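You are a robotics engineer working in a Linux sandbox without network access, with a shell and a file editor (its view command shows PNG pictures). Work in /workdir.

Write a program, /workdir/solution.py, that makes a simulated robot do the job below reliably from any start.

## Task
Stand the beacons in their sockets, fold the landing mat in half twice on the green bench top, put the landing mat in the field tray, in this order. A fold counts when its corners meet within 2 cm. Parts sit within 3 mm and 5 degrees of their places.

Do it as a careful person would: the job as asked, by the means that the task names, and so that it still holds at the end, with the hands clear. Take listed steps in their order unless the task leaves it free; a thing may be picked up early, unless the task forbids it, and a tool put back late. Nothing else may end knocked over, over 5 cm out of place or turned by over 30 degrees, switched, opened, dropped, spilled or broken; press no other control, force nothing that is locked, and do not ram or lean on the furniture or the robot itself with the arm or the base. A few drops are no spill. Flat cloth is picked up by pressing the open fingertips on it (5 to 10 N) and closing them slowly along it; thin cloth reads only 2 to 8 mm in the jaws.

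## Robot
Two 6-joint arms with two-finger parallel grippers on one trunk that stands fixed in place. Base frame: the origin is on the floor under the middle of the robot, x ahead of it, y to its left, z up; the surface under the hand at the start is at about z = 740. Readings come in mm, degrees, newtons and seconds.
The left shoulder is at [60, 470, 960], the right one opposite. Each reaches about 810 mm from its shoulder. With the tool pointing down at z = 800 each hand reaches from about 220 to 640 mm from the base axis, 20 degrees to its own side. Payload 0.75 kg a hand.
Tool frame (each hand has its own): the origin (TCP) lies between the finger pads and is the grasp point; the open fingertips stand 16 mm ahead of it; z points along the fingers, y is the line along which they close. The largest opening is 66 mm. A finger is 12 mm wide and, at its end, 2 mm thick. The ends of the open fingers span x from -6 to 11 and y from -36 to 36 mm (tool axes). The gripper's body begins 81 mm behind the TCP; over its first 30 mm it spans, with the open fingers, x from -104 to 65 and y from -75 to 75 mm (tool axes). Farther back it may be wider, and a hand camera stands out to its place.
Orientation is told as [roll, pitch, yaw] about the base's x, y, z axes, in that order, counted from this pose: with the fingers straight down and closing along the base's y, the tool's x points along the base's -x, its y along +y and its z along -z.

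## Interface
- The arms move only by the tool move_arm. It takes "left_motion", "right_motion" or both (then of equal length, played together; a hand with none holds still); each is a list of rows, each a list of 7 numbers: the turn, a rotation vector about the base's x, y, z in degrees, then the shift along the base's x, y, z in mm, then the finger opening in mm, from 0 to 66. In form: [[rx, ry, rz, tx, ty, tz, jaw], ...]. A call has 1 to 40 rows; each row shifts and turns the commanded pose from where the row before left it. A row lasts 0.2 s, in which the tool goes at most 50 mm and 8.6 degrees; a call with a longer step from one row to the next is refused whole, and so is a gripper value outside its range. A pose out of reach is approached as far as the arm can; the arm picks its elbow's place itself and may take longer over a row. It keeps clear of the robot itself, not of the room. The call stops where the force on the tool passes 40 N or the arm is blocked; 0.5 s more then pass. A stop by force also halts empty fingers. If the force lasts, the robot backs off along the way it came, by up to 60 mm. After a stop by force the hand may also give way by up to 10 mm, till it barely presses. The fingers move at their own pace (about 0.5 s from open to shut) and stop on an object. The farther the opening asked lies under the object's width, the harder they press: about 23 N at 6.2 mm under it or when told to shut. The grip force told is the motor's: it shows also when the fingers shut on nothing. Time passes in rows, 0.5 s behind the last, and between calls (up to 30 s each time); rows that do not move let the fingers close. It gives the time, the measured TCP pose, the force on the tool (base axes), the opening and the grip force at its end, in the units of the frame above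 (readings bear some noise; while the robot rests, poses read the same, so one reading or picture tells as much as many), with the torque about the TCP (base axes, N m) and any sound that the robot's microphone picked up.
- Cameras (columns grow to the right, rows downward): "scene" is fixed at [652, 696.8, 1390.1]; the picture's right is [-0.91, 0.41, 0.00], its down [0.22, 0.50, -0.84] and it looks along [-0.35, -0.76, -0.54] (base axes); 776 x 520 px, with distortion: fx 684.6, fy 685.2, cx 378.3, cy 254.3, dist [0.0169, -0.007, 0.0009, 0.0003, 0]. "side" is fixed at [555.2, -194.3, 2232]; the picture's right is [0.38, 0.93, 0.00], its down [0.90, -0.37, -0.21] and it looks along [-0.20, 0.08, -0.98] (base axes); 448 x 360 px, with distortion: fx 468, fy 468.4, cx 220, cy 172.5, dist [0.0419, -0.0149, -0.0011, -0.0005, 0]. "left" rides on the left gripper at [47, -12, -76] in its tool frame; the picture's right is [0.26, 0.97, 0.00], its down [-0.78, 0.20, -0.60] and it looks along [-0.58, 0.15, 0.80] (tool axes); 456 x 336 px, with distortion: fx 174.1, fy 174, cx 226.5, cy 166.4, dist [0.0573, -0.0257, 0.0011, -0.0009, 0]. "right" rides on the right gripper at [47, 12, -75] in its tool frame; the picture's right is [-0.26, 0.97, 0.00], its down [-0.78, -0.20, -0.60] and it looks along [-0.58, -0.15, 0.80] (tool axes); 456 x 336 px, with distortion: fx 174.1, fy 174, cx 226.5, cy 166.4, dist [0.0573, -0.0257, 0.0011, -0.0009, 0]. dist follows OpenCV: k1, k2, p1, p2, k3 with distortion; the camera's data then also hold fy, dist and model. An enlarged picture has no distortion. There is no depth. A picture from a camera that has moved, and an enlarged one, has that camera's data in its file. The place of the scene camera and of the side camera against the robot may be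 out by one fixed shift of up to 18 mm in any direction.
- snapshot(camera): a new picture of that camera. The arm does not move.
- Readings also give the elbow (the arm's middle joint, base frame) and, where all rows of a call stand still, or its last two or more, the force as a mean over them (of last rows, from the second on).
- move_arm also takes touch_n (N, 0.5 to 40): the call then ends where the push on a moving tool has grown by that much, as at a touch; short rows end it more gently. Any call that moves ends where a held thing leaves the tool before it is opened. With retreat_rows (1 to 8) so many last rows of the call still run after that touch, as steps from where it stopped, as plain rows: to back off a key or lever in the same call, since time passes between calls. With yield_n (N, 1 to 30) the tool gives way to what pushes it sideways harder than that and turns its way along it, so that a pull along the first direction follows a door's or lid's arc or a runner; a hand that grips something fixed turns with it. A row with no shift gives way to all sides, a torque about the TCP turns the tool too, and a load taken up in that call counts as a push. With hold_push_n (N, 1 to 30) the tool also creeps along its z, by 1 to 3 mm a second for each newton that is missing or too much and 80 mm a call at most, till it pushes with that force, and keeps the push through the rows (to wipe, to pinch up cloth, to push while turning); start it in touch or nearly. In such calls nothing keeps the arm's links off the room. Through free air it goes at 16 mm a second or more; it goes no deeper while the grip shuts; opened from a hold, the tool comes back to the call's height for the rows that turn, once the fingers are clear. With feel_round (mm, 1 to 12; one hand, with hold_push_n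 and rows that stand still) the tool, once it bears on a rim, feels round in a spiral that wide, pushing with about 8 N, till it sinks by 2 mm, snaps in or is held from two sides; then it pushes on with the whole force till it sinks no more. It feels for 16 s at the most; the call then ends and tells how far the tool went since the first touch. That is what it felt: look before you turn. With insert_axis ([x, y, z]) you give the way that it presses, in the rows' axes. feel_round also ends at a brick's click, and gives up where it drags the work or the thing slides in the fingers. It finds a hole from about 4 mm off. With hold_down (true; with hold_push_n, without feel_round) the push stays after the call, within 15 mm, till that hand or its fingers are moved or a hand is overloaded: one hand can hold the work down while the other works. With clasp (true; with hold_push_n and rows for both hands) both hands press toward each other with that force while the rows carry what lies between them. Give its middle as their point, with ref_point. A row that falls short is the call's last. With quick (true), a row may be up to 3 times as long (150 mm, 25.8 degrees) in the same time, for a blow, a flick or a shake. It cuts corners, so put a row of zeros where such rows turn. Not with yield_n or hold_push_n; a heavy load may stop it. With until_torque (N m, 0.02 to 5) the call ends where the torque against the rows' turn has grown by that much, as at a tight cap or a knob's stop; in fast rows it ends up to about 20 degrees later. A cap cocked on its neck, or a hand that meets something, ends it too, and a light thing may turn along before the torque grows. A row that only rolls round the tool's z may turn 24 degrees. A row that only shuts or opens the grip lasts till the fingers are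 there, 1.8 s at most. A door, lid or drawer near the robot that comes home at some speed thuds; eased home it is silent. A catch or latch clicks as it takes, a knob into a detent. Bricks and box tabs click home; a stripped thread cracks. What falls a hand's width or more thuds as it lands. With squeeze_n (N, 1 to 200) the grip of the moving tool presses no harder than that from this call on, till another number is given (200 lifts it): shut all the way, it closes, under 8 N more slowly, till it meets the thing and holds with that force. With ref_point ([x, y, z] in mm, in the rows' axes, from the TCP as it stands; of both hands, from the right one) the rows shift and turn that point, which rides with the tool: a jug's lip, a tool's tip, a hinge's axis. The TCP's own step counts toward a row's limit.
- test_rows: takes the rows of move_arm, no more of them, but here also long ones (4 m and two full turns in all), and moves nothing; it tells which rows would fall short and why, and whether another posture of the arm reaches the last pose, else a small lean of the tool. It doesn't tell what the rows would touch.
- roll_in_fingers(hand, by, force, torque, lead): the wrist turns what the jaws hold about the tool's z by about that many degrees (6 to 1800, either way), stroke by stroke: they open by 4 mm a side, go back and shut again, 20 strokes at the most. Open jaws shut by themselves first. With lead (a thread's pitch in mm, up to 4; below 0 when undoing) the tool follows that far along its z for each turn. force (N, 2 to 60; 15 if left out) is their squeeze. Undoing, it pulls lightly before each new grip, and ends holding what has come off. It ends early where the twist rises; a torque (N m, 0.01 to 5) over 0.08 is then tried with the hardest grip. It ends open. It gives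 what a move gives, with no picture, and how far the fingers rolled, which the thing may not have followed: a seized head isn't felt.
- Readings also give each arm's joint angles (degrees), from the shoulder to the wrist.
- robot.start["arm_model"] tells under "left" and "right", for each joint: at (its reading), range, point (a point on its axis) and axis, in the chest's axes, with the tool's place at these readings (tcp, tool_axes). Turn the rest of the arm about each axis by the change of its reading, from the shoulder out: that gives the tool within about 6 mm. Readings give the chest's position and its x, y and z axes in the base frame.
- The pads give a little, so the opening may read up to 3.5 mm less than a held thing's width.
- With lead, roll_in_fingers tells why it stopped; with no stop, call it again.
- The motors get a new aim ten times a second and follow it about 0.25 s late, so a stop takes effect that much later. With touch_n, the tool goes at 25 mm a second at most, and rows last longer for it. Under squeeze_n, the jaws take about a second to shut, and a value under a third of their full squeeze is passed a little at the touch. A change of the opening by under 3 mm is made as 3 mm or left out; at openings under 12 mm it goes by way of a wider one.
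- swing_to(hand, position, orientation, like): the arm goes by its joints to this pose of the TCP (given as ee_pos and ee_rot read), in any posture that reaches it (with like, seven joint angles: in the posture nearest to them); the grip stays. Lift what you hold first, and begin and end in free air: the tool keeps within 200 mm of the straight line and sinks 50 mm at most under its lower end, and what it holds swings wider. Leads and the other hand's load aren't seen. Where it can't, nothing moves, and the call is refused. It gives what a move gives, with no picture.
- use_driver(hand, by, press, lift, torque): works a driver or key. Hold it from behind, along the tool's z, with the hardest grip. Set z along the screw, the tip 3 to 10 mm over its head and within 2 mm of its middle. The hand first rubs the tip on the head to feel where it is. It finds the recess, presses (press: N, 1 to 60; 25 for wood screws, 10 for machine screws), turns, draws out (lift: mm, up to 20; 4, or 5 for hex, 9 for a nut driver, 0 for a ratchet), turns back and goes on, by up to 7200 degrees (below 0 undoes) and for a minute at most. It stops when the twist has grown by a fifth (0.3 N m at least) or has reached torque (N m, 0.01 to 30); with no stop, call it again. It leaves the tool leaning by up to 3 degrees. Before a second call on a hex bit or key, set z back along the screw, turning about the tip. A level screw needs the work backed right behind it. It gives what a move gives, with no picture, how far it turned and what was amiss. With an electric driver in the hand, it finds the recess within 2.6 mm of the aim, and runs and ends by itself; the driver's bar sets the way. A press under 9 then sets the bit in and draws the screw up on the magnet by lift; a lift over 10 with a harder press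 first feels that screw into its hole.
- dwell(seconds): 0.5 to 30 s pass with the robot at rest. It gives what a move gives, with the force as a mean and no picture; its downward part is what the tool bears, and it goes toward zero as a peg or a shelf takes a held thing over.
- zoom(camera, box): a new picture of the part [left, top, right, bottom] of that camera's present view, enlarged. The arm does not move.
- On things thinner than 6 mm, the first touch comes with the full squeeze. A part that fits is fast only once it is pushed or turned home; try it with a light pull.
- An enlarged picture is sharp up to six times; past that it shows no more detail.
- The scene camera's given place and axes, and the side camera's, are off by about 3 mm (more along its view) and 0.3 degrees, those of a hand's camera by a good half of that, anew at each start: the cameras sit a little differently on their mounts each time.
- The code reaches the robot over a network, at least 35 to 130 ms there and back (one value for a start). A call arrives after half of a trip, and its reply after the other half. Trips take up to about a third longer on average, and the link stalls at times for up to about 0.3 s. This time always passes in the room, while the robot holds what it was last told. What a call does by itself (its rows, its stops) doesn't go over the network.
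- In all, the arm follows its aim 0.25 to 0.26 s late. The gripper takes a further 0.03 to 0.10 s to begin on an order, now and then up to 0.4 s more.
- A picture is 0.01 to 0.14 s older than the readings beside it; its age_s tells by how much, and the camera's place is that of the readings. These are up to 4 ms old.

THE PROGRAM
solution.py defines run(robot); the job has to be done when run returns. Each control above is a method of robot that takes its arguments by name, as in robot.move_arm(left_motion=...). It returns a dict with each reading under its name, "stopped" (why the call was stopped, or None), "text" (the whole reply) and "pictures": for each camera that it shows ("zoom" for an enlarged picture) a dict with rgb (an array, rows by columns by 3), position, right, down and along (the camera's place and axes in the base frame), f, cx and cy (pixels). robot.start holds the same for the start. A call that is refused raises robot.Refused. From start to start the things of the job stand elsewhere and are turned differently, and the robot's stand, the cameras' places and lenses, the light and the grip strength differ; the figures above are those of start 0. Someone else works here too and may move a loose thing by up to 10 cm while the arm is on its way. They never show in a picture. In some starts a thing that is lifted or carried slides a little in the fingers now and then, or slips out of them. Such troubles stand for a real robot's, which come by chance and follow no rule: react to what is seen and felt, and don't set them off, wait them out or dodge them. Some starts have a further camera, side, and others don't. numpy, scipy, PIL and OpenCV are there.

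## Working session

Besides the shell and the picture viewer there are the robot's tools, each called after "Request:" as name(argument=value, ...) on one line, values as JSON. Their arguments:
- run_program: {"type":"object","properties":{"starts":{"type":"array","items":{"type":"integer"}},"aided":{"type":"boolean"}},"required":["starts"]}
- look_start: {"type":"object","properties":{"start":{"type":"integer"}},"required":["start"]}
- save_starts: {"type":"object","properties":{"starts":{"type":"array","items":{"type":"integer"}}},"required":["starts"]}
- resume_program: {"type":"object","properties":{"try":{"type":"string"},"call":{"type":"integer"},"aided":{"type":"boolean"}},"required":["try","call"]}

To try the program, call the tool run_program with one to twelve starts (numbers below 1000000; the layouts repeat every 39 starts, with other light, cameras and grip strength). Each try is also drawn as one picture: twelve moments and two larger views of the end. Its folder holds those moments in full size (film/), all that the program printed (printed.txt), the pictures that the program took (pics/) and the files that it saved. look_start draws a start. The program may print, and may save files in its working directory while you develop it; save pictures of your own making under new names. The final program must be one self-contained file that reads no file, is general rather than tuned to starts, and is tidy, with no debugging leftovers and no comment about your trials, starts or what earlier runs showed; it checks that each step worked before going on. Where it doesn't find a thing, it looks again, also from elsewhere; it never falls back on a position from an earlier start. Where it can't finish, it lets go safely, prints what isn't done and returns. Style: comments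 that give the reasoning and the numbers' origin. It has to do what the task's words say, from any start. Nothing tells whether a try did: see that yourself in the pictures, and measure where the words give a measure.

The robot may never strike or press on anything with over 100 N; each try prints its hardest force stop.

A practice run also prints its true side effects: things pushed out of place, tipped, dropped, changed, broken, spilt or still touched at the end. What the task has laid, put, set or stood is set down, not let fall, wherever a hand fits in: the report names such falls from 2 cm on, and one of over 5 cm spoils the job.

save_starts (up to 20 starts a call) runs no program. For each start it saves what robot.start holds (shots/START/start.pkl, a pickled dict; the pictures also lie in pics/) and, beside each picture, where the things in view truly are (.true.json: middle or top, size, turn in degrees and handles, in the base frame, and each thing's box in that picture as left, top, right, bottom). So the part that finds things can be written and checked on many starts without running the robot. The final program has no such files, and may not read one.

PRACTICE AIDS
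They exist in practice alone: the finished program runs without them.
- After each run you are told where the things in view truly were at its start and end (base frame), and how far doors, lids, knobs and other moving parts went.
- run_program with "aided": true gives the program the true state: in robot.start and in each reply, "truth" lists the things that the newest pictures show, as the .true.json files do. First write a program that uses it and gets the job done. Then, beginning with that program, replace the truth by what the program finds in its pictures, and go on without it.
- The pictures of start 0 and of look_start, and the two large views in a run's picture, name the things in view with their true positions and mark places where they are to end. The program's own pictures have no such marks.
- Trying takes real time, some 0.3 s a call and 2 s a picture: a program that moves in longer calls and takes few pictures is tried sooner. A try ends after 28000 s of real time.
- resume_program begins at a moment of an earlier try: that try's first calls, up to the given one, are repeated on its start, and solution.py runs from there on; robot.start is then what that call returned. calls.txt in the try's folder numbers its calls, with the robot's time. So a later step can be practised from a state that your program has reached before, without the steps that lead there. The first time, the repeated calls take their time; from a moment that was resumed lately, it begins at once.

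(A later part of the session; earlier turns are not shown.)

```bash
cd /workdir && ls && wc -l src/*.py
```

```text
__pycache__
build.py
dev
pics
runs
shots
solution.py
src
start0
view
   79 src/05_dev.py
  156 src/10_geometry.py
  252 src/20_vision.py
  196 src/22_kit.py
   64 src/25_mat.py
  181 src/30_rig.py
   86 src/35_room.py
  257 src/40_beacons.py
  162 src/50_pinch.py
  249 src/60_fold.py
 1682 total
```

View /workdir/view/b.png

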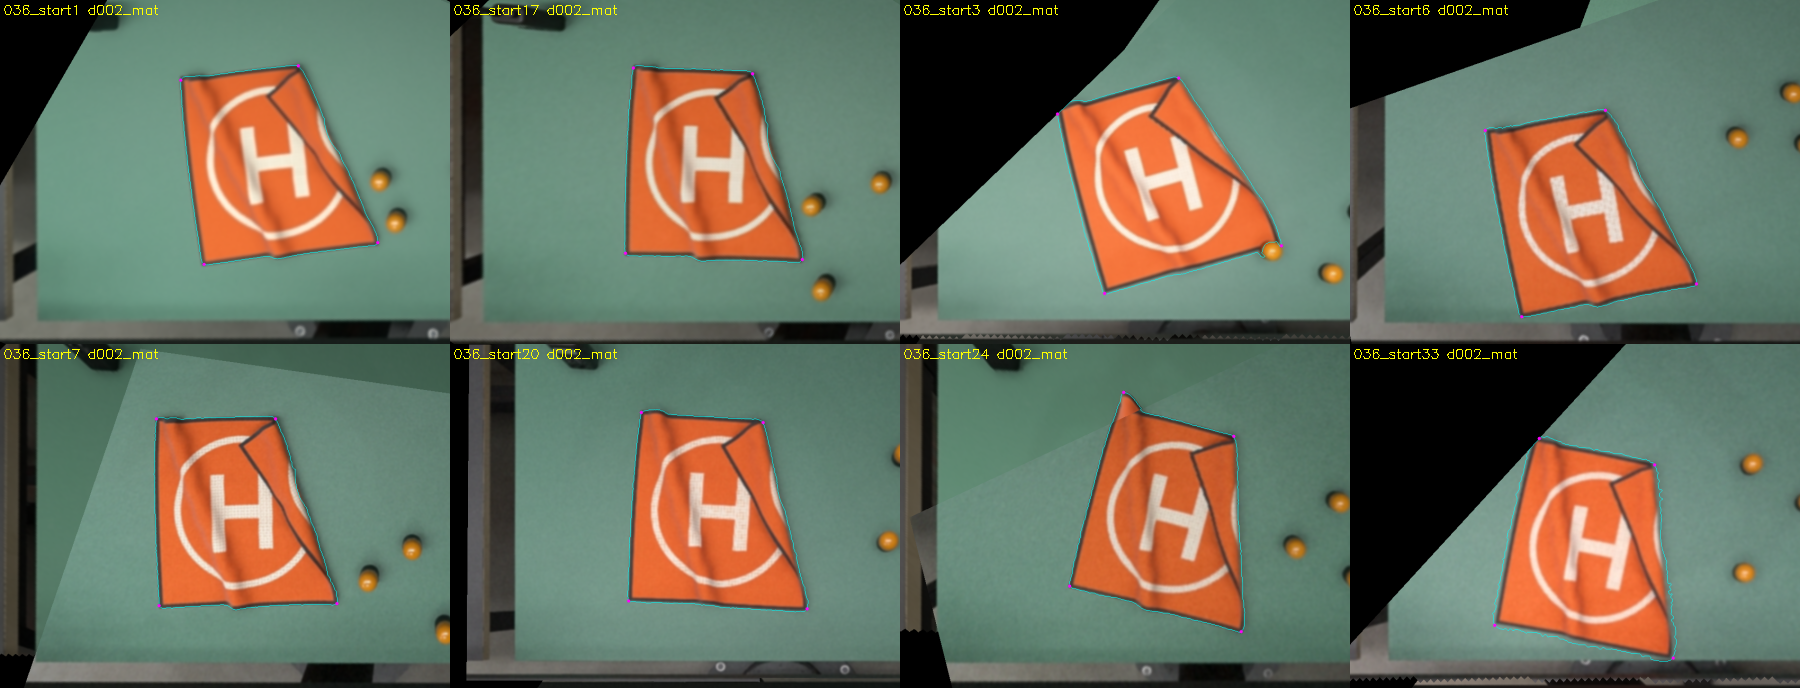

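View /workdir/view/a.png

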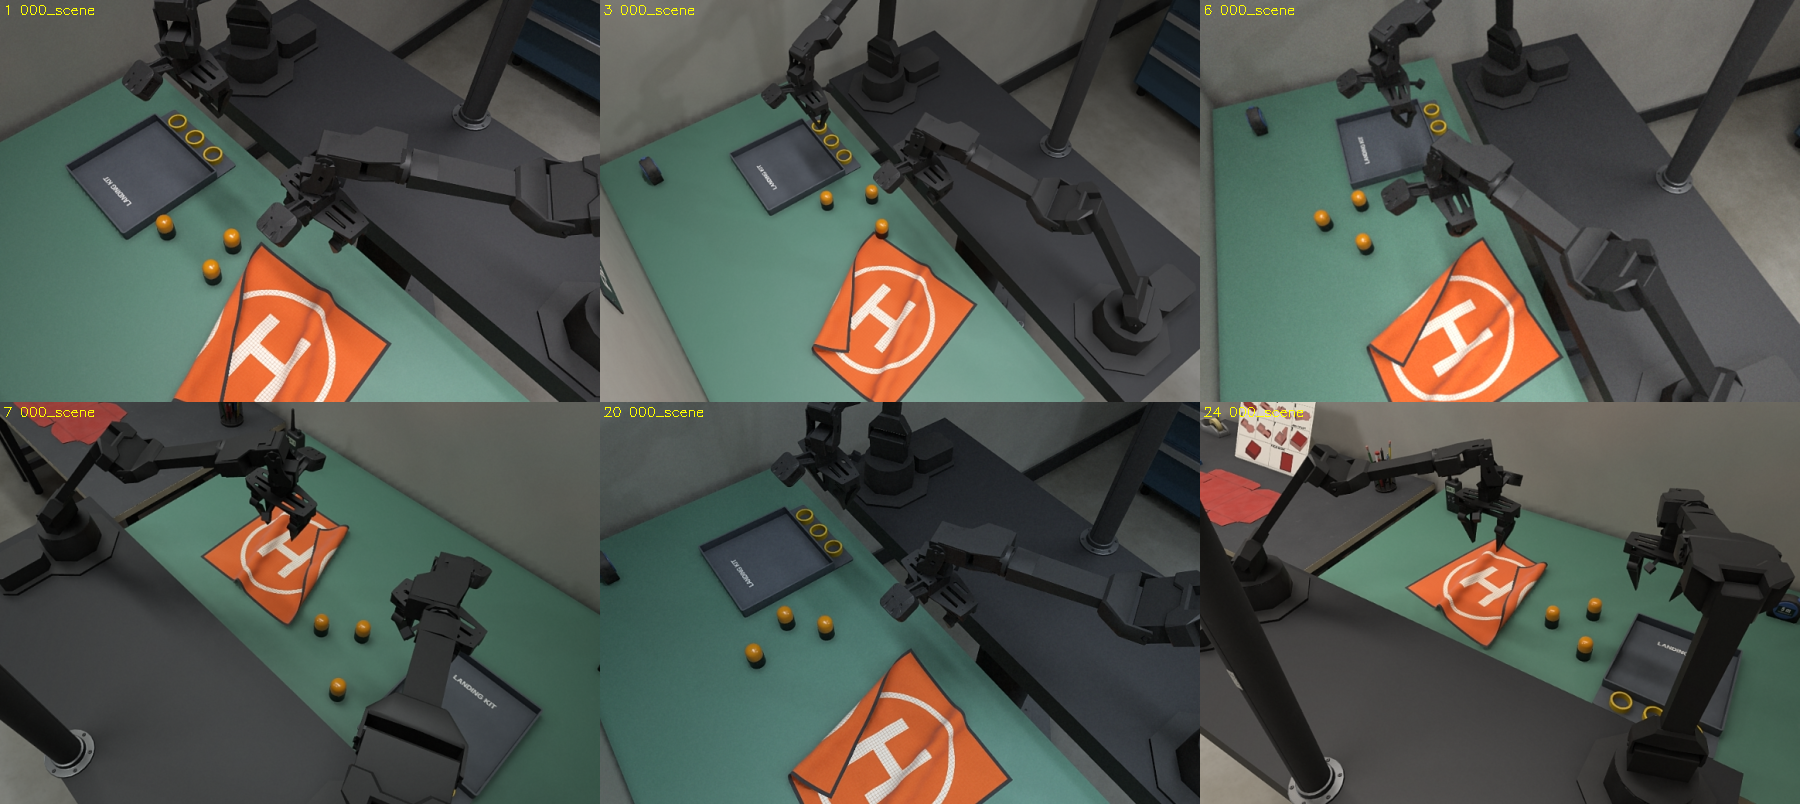

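```bash
cd /workdir && cat src/50_pinch.py src/60_fold.py
```

```text
# ---------------------------------------------------------------- taking hold of cloth

PINCH_JAWS = 46.0      # narrower pinches only push the cloth together; wider ones crease more of it
OUTSIDE = 4.0          # the outer finger stands on the bench, this far off the edge
INSET = 13.0           # from a corner along its edge: the whole 12 mm finger stays on the cloth
CLOTH = 0.3            # held cloth reads 0.6 mm or more, empty jaws read 0
PUSH = 8.0             # the task's 5 to 10 N
INNER_BEARS = 0.17     # N m: the push on a fingertip 23 mm off the middle gives 0.2 and more


class Hold(NamedTuple):
    """A pinch across an edge of the cloth, `inset` from a corner's tip (0: no corner is near).
    The hand looks along the edge, and comes down with its outer finger lower by `tilt`."""
    tip: np.ndarray
    along: np.ndarray
    inward: np.ndarray
    inset: float = INSET
    lean: float = 0.0
    jaws: float = PINCH_JAWS
    tilt: float = 3.5
    floor: float = BENCH
    on_edge: bool = True
    outside: float = OUTSIDE

    @property
    def edge(self):
        return self.tip + self.inset * self.along

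    @property
    def bite(self):
        """The length of cloth that the pinch takes up."""
        return self.jaws - self.outside

    @property
    def axis(self):
        """Turning about this lowers the inner finger."""
        return at_height(left_of(self.inward), 0)

    def pose(self, height=0.0, more_tilt=0.0):
        middle = self.edge + self.on_edge * (self.jaws / 2 - self.outside) * self.inward
        R = turn(-(self.tilt + more_tilt) * self.axis) @ tool_axes(heading_of(self.along), self.lean)
        return tips_at(at_height(middle, self.floor + height), R)

    def within_reach(self, side):
        """The same pinch with the least lean that lets the arm get there."""
        return min((self._replace(lean=lean) for lean in range(-40, 46, 5)),
                   key=lambda hold: abs(hold.lean) + 20 * max(0, 18 - reach_to_spare(side, hold.pose())))


def corner_near(view, guess, outward, radius):
    """The point of the mat's outline near `guess` that lies farthest `outward`; None if the
    picture doesn't show one with bench round it."""
    plan = Plan([view], guess - 150, guess + 150)
    outline = Mat(plan).outline
    if outline is None or not (norm(outline - guess) < radius).any():
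        return None
    near = outline[norm(outline - guess) < radius]
    tip = near[(near @ outward).argmax()].astype(float)
    save_plan('corner', plan, [outline], [guess, tip]); say('  corner d%d' % DEV['n'], rnd(tip), 'was', rnd(guess))  #DEV
    seen = plan.at(morph(plan.known, cv2.MORPH_ERODE, 3), [tip])[0] > 0.5
    return tip if seen and norm(tip - guess) < radius - 3 else None


def edge_near(view, hold):
    """The hold, shifted so that its outer finger just misses the outermost layer."""
    plan = Plan([view], hold.edge - 110, hold.edge + 110)
    outline = Mat(plan).outline
    if outline is None or not hold.on_edge:
        return hold
    save_plan('edge', plan, [outline], [hold.edge])  #DEV
    across, along = (outline - hold.edge) @ hold.inward, (outline - hold.edge) @ hold.along
    near = (np.abs(along) < 9) & (np.abs(across) < 25) & (plan.at(morph(plan.known, cv2.MORPH_ERODE, 3), outline) > 0.5)
    if near.sum() < 8:
        return hold
    say('  edge d%d off %.1f' % (DEV['n'], np.percentile(across[near], 20)))  #DEV
    return hold._replace(tip=hold.tip + np.percentile(across[near], 20) * hold.inward)


class Pincher:
    """Pinches edges of the mat with one hand or with both at once."""

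    def __init__(self, rig, room):
        self.rig, self.room = rig, room

    def pinch(self, holds, level=True):
        rig = self.rig
        holds = self.come_down(holds)
        self.level(holds) if level else self.press(holds, 3.0)
        if DEV.get('down'): brief(rig, 'DOWN', list(holds)[-1])  #DEV
        rig.play({side: [(np.zeros(3), np.zeros(3), jaw) for jaw in (*(hold.jaws - np.arange(4, 25, 4)), 0, 0)]
                  for side, hold in holds.items()}, hold_push_n=PUSH if level else 3.0, insert_axis=DOWN)
        if DEV.get('down'): brief(rig, 'SHUT %.1f' % rig.opening(list(holds)[-1]), list(holds)[-1])  #DEV
        self.room.forget_mat()
        return holds

    def take(self, holds, level=True):
        """Pinch and ease off the bench. Returns the holds, with the insets as they came out."""
        rig, taken = self.rig, {}
        for attempt in range(3):
            wanted = self.pinch({side: hold for side, hold in holds.items() if side not in taken}, level or attempt > 0)
            insets = {side: (rig.tips(side)[:2] - hold.tip) @ hold.along for side, hold in wanted.items()}
            weak = [side for side in wanted if rig.readings[side + "_finger_force"] < 12]
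            if weak:      # the gripper stopped at the first touch
                rig.play({side: [(np.zeros(3), np.zeros(3), jaw) for jaw in (3.5, 0.0)] for side in weak})
            rig.rise(wanted, 20, 12.0)
            say('PINCH', [(s, rig.opening(s), rig.readings[s + '_finger_force'], rnd(insets[s]), rnd(rig.tips(s))) for s in wanted])  #DEV
            taken.update({side: hold._replace(inset=insets[side]) for side, hold in wanted.items()
                          if rig.opening(side) > CLOTH})
            if len(taken) == len(holds):
                return taken
            holds = {**holds, **wanted}
        raise Trouble("the mat could not be pinched")

    def come_down(self, holds):
        """Close in on the edges by the hands' own pictures. The hands only sink and untilt, since
        the joints' friction shifts a hand whenever it reverses."""
        rig, room = self.rig, self.room
        rig.rise(holds, 70)
        rig.go({side: hold.pose(80, 2) for side, hold in holds.items()}, step=48.0,
               jaws={side: hold.jaws for side, hold in holds.items()}, squeeze_n=20)
        for side, hold in holds.items():
            view = rig.hand_view(side, room.marks)[0]
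            tip = corner_near(view, hold.tip, -np.sign(hold.inset) * hold.along - hold.inward, 60) if hold.inset else None
            holds[side] = edge_near(view, hold) if tip is None else hold._replace(tip=tip)
        rig.go({side: hold.pose(45, 2) for side, hold in holds.items()})
        holds = {side: edge_near(rig.hand_view(side, room.marks)[0], hold) for side, hold in holds.items()}
        for height, tilt in ((28, 1.5), (20, 1.0), (15, 0.5), (12, 0.0)):
            rig.go({side: hold.pose(height, tilt) for side, hold in holds.items()})
        return holds

    def press(self, sides, push=PUSH):
        """The soft arm needs some 25 mm of creep to cross the gap and build up the push."""
        rig = self.rig
        for _ in range(3):
            if not rig.hold_still(sides, 13, hold_push_n=push, hold_down=True, insert_axis=DOWN):
                break

    def level(self, holds):
        """A pinch needs both fingertips down, which takes the closing line level within a degree;
        the readings don't tell it that well. So each hand lands on its outer finger and rolls
        until the torque shows that the inner one bears."""
        rig = self.rig
        self.press(holds)
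        rolls, rolled = dict.fromkeys(holds, 0.7), dict.fromkeys(holds, 0)
        for _ in range(18):
            rig.play({side: [(rolls[side] * hold.axis, np.zeros(3), hold.jaws)] + [(np.zeros(3), np.zeros(3), hold.jaws)] * 2
                      for side, hold in holds.items()}, hold_push_n=PUSH, hold_down=True, insert_axis=DOWN)
            for side, hold in holds.items():
                bears = np.array(rig.readings[side + "_torque"]) @ hold.axis < -INNER_BEARS
                DEV.setdefault('T' + side, []).append((rnd(np.degrees(np.arcsin(rig.pose(side).R[:, 2] @ at_height(hold.inward, 0))), 1), rnd(100 * np.array(rig.readings[side + "_torque"]) @ hold.axis)))  #DEV
                if rolls[side] < 0:
                    rolls[side] = 0.7
                elif rolls[side] and bears:      # at the very first step it may have borne all along
                    rolls[side] = 0.0 if rolled[side] else -3.5
                rolled[side] += 1
            if not any(rolls.values()):
                break
        for side in holds:      # the touch also tells the hand's true height
            say('  LEVEL', side, 'z', rnd(rig.tips(side)[2] - BENCH, 1), 'off', rnd((rig.tips(side)[:2] - holds[side].edge) @ holds[side].inward - holds[side].on_edge * (holds[side].jaws / 2 - holds[side].outside), 1), DEV.pop('T' + side))  #DEV
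            rig.error[side] = rig.error[side].shifted((holds[side].floor - rig.tips(side)[2]) * UP)


# ---------------------------------------------------------------- steps 2 and 3: the mat

FAR_EDGE = 478.0       # x of the spread mat's far edge: the crease then lies clear of the robot's stand
MIDLINE = 72.0         # y of the first fold: both hands can then reach the strip's right end


class Folding:
    """Spreads the mat, folds it twice and takes it to the tray. The mat lies rumpled, with a
    corner turned over, so it is first hung up by its near edge and laid down flat."""

    def __init__(self, rig, room):
        self.rig, self.room = rig, room
        self.pincher = Pincher(rig, room)

    def look(self, *region):
        self.rig.park()
        mat = self.room.look_at_mat(*region)
        if mat.outline is None:
            raise Trouble("the mat was not found")
        return mat

    def move(self, poses, **options):
        """Carry the mat through a list of poses of both hands."""
        self.rig.follow({side: [pose[side] for pose in poses] for side in poses[0]}, **options)
        self.check(poses[0])

    def check(self, sides):
        if any(self.rig.opening(side) < CLOTH for side in sides):
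            raise Trouble("the mat slipped out of the fingers")

    # ---- spreading

    @staticmethod
    def near_holds(mat):
        corners = sorted(sorted(mat.corners(), key=lambda c: c.tip[0])[:2], key=lambda c: -c.tip[1])
        return {side: Hold(c.tip, way(heading_of(c.inward) - 45 * OUTWARD[side]),
                           way(heading_of(c.inward) + 45 * OUTWARD[side]), jaws={'left': 54.0, 'right': PINCH_JAWS}[side]).within_reach(side)
                for side, c in zip(SIDES, corners)}

    def draw_clear(self, mat, holds, lack):
        """Draw the mat away from the robot's stand by a fingertip on its far side; pushing it
        would crease it."""
        rig = self.rig
        far = sorted(sorted(mat.corners(), key=lambda c: c.tip[0])[2:], key=lambda c: -c.tip[1])
        point = far[0].tip + 85 * unit(far[1].tip - far[0].tip) + 26 * unit(holds["left"].tip - far[0].tip)
        pull = unit(sum(max(lack[side], 0) * unit(point - holds[side].tip) for side in SIDES))
        pull = at_height(pull * (max(lack.values()) + 22) / pull[0], 0)
        point = at_height(point, BENCH + 1)
        pose = tips_at(point, reaching("left", point + pull, tool_axes(heading_of(point - SHOULDER["left"]))).R)
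        rig.go({"left": pose.shifted(100 * UP)}, step=48.0, jaws={"left": 14})
        rig.hand_view("left", self.room.marks)
        for height in (45, 16):
            rig.go({"left": pose.shifted(height * UP)})
        rig.hold_still(["left"], 10, hold_push_n=4, insert_axis=DOWN)
        rig.go({"left": rig.pose("left").shifted(pull)}, step=10.0, hold_push_n=4, insert_axis=DOWN)
        rig.rise(["left"], 80, 30.0)
        say('PREDRAG', rnd(list(lack.values())), rnd(point), rnd(pull))  #DEV

    def take_near_edge(self):
        for _ in range(4):
            mat = self.look()
            holds = self.near_holds(mat)
            lack = {side: 9 - stand_clearance(hold.pose()) for side, hold in holds.items()}
            if max(lack.values()) < 0:
                return self.pincher.take(holds)
            self.draw_clear(mat, holds, lack)
        raise Trouble("the mat lies too close to the robot")

    def spread(self, span):
        """Hang the mat up, far out, and draw it toward the robot so that it lands edge first.
        Returns its far corners."""
        rig = self.rig

        def both(x, height, slack=0.0):
            return {side: reaching(side, np.array([x, MIDLINE + out * (span - slack) / 2, BENCH + height]),
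                                   tool_axes(-90 * out)) for side, out in OUTWARD.items()}

        self.move([{side: rig.pose(side).shifted([30, 0, 130]) for side in SIDES}], step=30.0)
        self.move([both(420, 300, 20), both(490, 375, 10), both(590, 365)], step=30.0)
        rig.hold_still(SIDES, 5)
        self.move([both(487, 285), both(390, 220), both(262, 105)], step=25.0)
        dev_state(rig, 'LAID', (350, -160), (600, 340))  #DEV
        far = {}
        for side, out in OUTWARD.items():
            guess = np.array([FAR_EDGE + 30, MIDLINE + out * (MAT / 2 - 5)])
            tips = (corner_near(rig.fixed_view(name, box(guess - 120, guess + 120)), guess, np.array([1.0, out]), 90)
                    for name in rig.fixed)
            far[side] = next((tip for tip in tips if tip is not None), guess)
        draw = {side: np.array([np.clip(FAR_EDGE + 9 * out - 3 - far[side][0], -65, 0), 0.0]) for side, out in OUTWARD.items()}
        say('FAR', rnd(list(far.values())), 'draw', rnd(list(draw.values())))  #DEV
        self.move([{side: rig.pose(side).shifted(at_height(draw[side], 0)) for side in SIDES}], step=20.0)
        return {side: far[side] + draw[side] for side in SIDES}

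    # ---- folding

    def fold_over(self, targets, length, over):
        """Bring the held edge over the far one, `length` of cloth away, along an arc about the
        crease that is to form. `targets` are the far corners, each with its way out, for the hands
        that look for them; `over(back, height)` gives both poses that far short of the targets."""
        rig = self.rig

        def arc(angle):
            forward, height = (length / 2 - 14) * way(angle)
            return length / 2 - forward, height

        for points, radius in (((arc(100), arc(80)), 70), ((arc(50),), 45), (((36, 58),), 22)):
            self.move([over(*point) for point in points], step=22.0)
            for side, (guess, outward) in targets.items():
                tip = corner_near(rig.hand_view(side)[0], guess, outward, radius)
                targets[side] = guess if tip is None else tip, outward
                say('AIM', side, tip is not None, rnd(targets[side][0]), 'nearest true', rnd(min(own()[:, :2] - targets[side][0], key=norm)))  #DEV

    def lower(self, over, back, height):
        self.move([over(back + 6, 30)], step=18.0)
        self.move([over(back, height + 5)])
        self.rig.settle(over(back, height), within=2.5, degrees=2, tries=2)
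        self.check(SIDES)
        dev_state(self.rig, 'BEFORE', hands=['right']); say('  off', rnd([self.rig.pose(s).p - over(back, height)[s].p for s in SIDES]))  #DEV

    def wipe(self, jaws, shift):
        """Let go and brush the pleat over, so that it is not left to chance which way it falls."""
        rig = self.rig
        rig.set_jaws(dict.fromkeys(SIDES, jaws))
        goals = {side: rig.pose(side).shifted(shift) for side in SIDES}
        if rig.go(goals, step=9.0):
            for side in SIDES:
                rig.go({side: goals[side]}, step=9.0)
        dev_state(rig, 'WIPED', hands=['right'])  #DEV
        rig.rise(SIDES, 90, 20.0)

    def fold_once(self):
        holds = self.take_near_edge()
        span = MAT - sum(hold.inset for hold in holds.values())
        far = self.spread(span - 3)
        targets = {side: (far[side], np.array([1.0, out])) for side, out in OUTWARD.items()}
        tabs = {"left": holds["left"].inset - 4, "right": holds["right"].inset - 4}

        def along():
            return unit(targets["left"][0] - targets["right"][0])

        def over(back, height):
            extra = max(0.0, norm(targets["left"][0] - targets["right"][0]) - sum(tabs.values()) - span) / 2
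            return {side: reaching(side, at_height(targets[side][0] - out * (tabs[side] + extra) * along()
                                                   + (back - DEV['ahead'][side]) * left_of(along()), BENCH + height),
                                   tool_axes(heading_of(-out * along()))) for side, out in OUTWARD.items()}

        self.fold_over(targets, MAT - holds["left"].bite, over)
        self.lower(over, 11, 9)
        self.wipe(10, at_height(-36 * left_of(along()), 0))

    def end_holds(self, strip):
        """The strip is only 180 mm wide. The right hand stands on its open corner; the left leans
        in from the robot's side to the crease, as far as it takes to clear the right."""
        corners = sorted((c.tip for c in strip.corners()), key=lambda p: p[1])
        (crease, pair), far_end = sorted(corners[:2], key=lambda p: p[0]), corners[2:]
        lengthwise = unit(sum(far_end) - crease - pair)
        across = -left_of(lengthwise)

        def holds(left, right):
            return {"left": Hold(crease + 15 * across, across, lengthwise, 0.0, left, DEV['jaws2'], outside=3.0),
                    "right": Hold(pair, across, lengthwise, -15.0, right, DEV['jaws2'], outside=3.0)}

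        def margin(holds):
            poses = {side: hold.pose() for side, hold in holds.items()}
            return min(gap_between(*poses.values()) - 10, stand_clearance(poses["left"]),
                       *(reach_to_spare(*item) + 5 for item in poses.items()), 16)

        holds = max((holds(left, right) for right in range(0, -21, -4) for left in range(16, 43, 2)), key=margin)
        say('F2 holds', rnd([h.edge for h in holds.values()]), [h.lean for h in holds.values()], 'gap', rnd(gap_between(holds["left"].pose(), holds["right"].pose())), 'spare', rnd([reach_to_spare(s, holds[s].pose()) for s in SIDES]), 'stand', rnd(stand_clearance(holds['left'].pose())))  #DEV
        return holds

    def fold_again(self, strip):
        """The right hand cannot reach the strip's left end, so the strip is first drawn to the right."""
        rig = self.rig
        holds = self.end_holds(strip)
        rig.go({side: hold.pose(130).shifted([0, 110 * OUTWARD[side], 0]) for side, hold in holds.items()}, step=48.0)
        DEV['down'] = True  #DEV
        holds = self.pincher.take(holds)
        DEV['down'] = False; brief(rig, 'EASED', 'right')  #DEV
        hold, grip = holds["right"], rig.tips("right")[:2]
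        width = (grip - rig.tips("left")[:2]) @ hold.along
        offsets = {"left": -0.985 * width * hold.along, "right": 0.0}

        def both(point, height, tilt=0.0):
            tilts = {"left": 0.0, "right": tilt}
            return {side: reaching(side, at_height(point + offsets[side], BENCH + height),
                                   turn(-tilts[side] * hold.axis) @ tool_axes(heading_of(hold.along), holds[side].lean),
                                   sideways=True) for side in SIDES}

        drawn = grip - (grip[1] + 165) * hold.inward
        self.move([both((grip + drawn) / 2, 55), both(drawn, 100)], step=20.0)
        dev_state(rig, 'DRAWN', hands=['right'])  #DEV
        targets = {"right": (drawn + 235 * hold.inward - hold.inset * hold.along, hold.inward + hold.along)}

        def over(back, height):
            return both(targets["right"][0] + (hold.inset + 7) * hold.along - back * hold.inward, height,
                        DEV['tilt'] * np.clip(1.2 - back / 160, 0, 1))

        self.fold_over(targets, MAT - 8 - hold.bite, over)
        self.lower(over, -4, DEV['low2'])
        self.wipe(DEV['open2'], at_height(-DEV['wipe2'][0] * hold.inward, DEV['wipe2'][1]))

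    def squeeze(self, tip, inward, by, floor=BENCH, sides=SIDES):
        """With the outer finger on a corner that stands out, close the fingers by `by`."""
        rig, jaws = self.rig, float(np.clip(by + 12, 46, 62))
        options = [(side, Hold(tip + jaws / 2 * inward, sense * left_of(inward), inward, 0.0, jaws=jaws, floor=floor, on_edge=False).within_reach(side))
                   for side in sides for sense in (1, -1) if sense * left_of(inward) @ unit(tip - SHOULDER[side][:2]) > -0.3]
        side, hold = min(options, key=lambda o: abs(o[1].lean) + 20 * max(0, 18 - reach_to_spare(o[0], o[1].pose())))
        self.pincher.level(self.pincher.come_down({side: hold}))
        brief(rig, 'DOWN %s %s %.0f' % (side, rnd(inward, 2), jaws), side)  #DEV
        rest = max(jaws - by, 12.0)
        rig.play({side: [(np.zeros(3), np.zeros(3), jaw) for jaw in (*np.arange(jaws - 4, rest + 2, -4), rest, rest, rest)]},
                 hold_push_n=PUSH, insert_axis=DOWN)
        brief(rig, 'SHUT %.0f' % rig.opening(side), side)  #DEV
        rig.rise([side], 70, 20.0)
        self.room.forget_mat()

    # ---- into the tray

    def stow(self, packet, outward):
        """Taken by its last crease, the packet trails with its layers in place."""
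        rig, room = self.rig, self.room
        corners = sorted((c.tip for c in packet.corners()), key=lambda p: p @ outward)
        near, far = sorted(corners[:2], key=lambda p: -p @ left_of(outward))
        along = way(heading_of(outward) - 90 + np.clip(wrap(heading_of(far - near) - heading_of(outward) + 90), -25, 25))
        inward = left_of(along)
        depth = (np.mean(corners[2:], 0) - (near + far) / 2) @ inward
        room.look_at_tray()
        self.pincher.take({"right": Hold((near + far) / 2, along, inward, 0.0, jaws=32.0, tilt=0.0, outside=6.0).within_reach("right")}, level=False)
        tray, start = room.tray, rig.tips("right")[:2] - room.tray.middle
        start = np.array([start @ tray.ahead, start @ left_of(tray.ahead)])
        end = np.array([np.clip(start[0], -20, 20), -(depth / 2 + 5)])

        def at(left, height):
            ahead = np.interp(left, (end[1], start[1]), (end[0], start[0]))
            return {"right": tips_at(at_height(tray.middle + ahead * tray.ahead + left * left_of(tray.ahead), BENCH + height),
                                     tool_axes(heading_of(tray.ahead)))}

        dev_state(rig, 'SPINE'); report('S0=')  #DEV
        rig.rise(["right"], 16)
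        over = DEV['over']
        for number, point in enumerate(((215, 16), (150, over), (90, over), (20, over - 8), (end[1] + 10, 24))):
            self.move([at(*point)], step=15.0)
            if number in (0, 2, 3): c = rig.tips('right')[:2] + [0, 70]; dev_state(rig, 'W%d' % number, c - 150, c + 150); report('W%d=' % number)  #DEV
        rig.settle(at(end[1], 14), within=3, degrees=2)
        rig.set_jaws({"right": 20})
        rig.rise(["right"], 90, 20.0)
```

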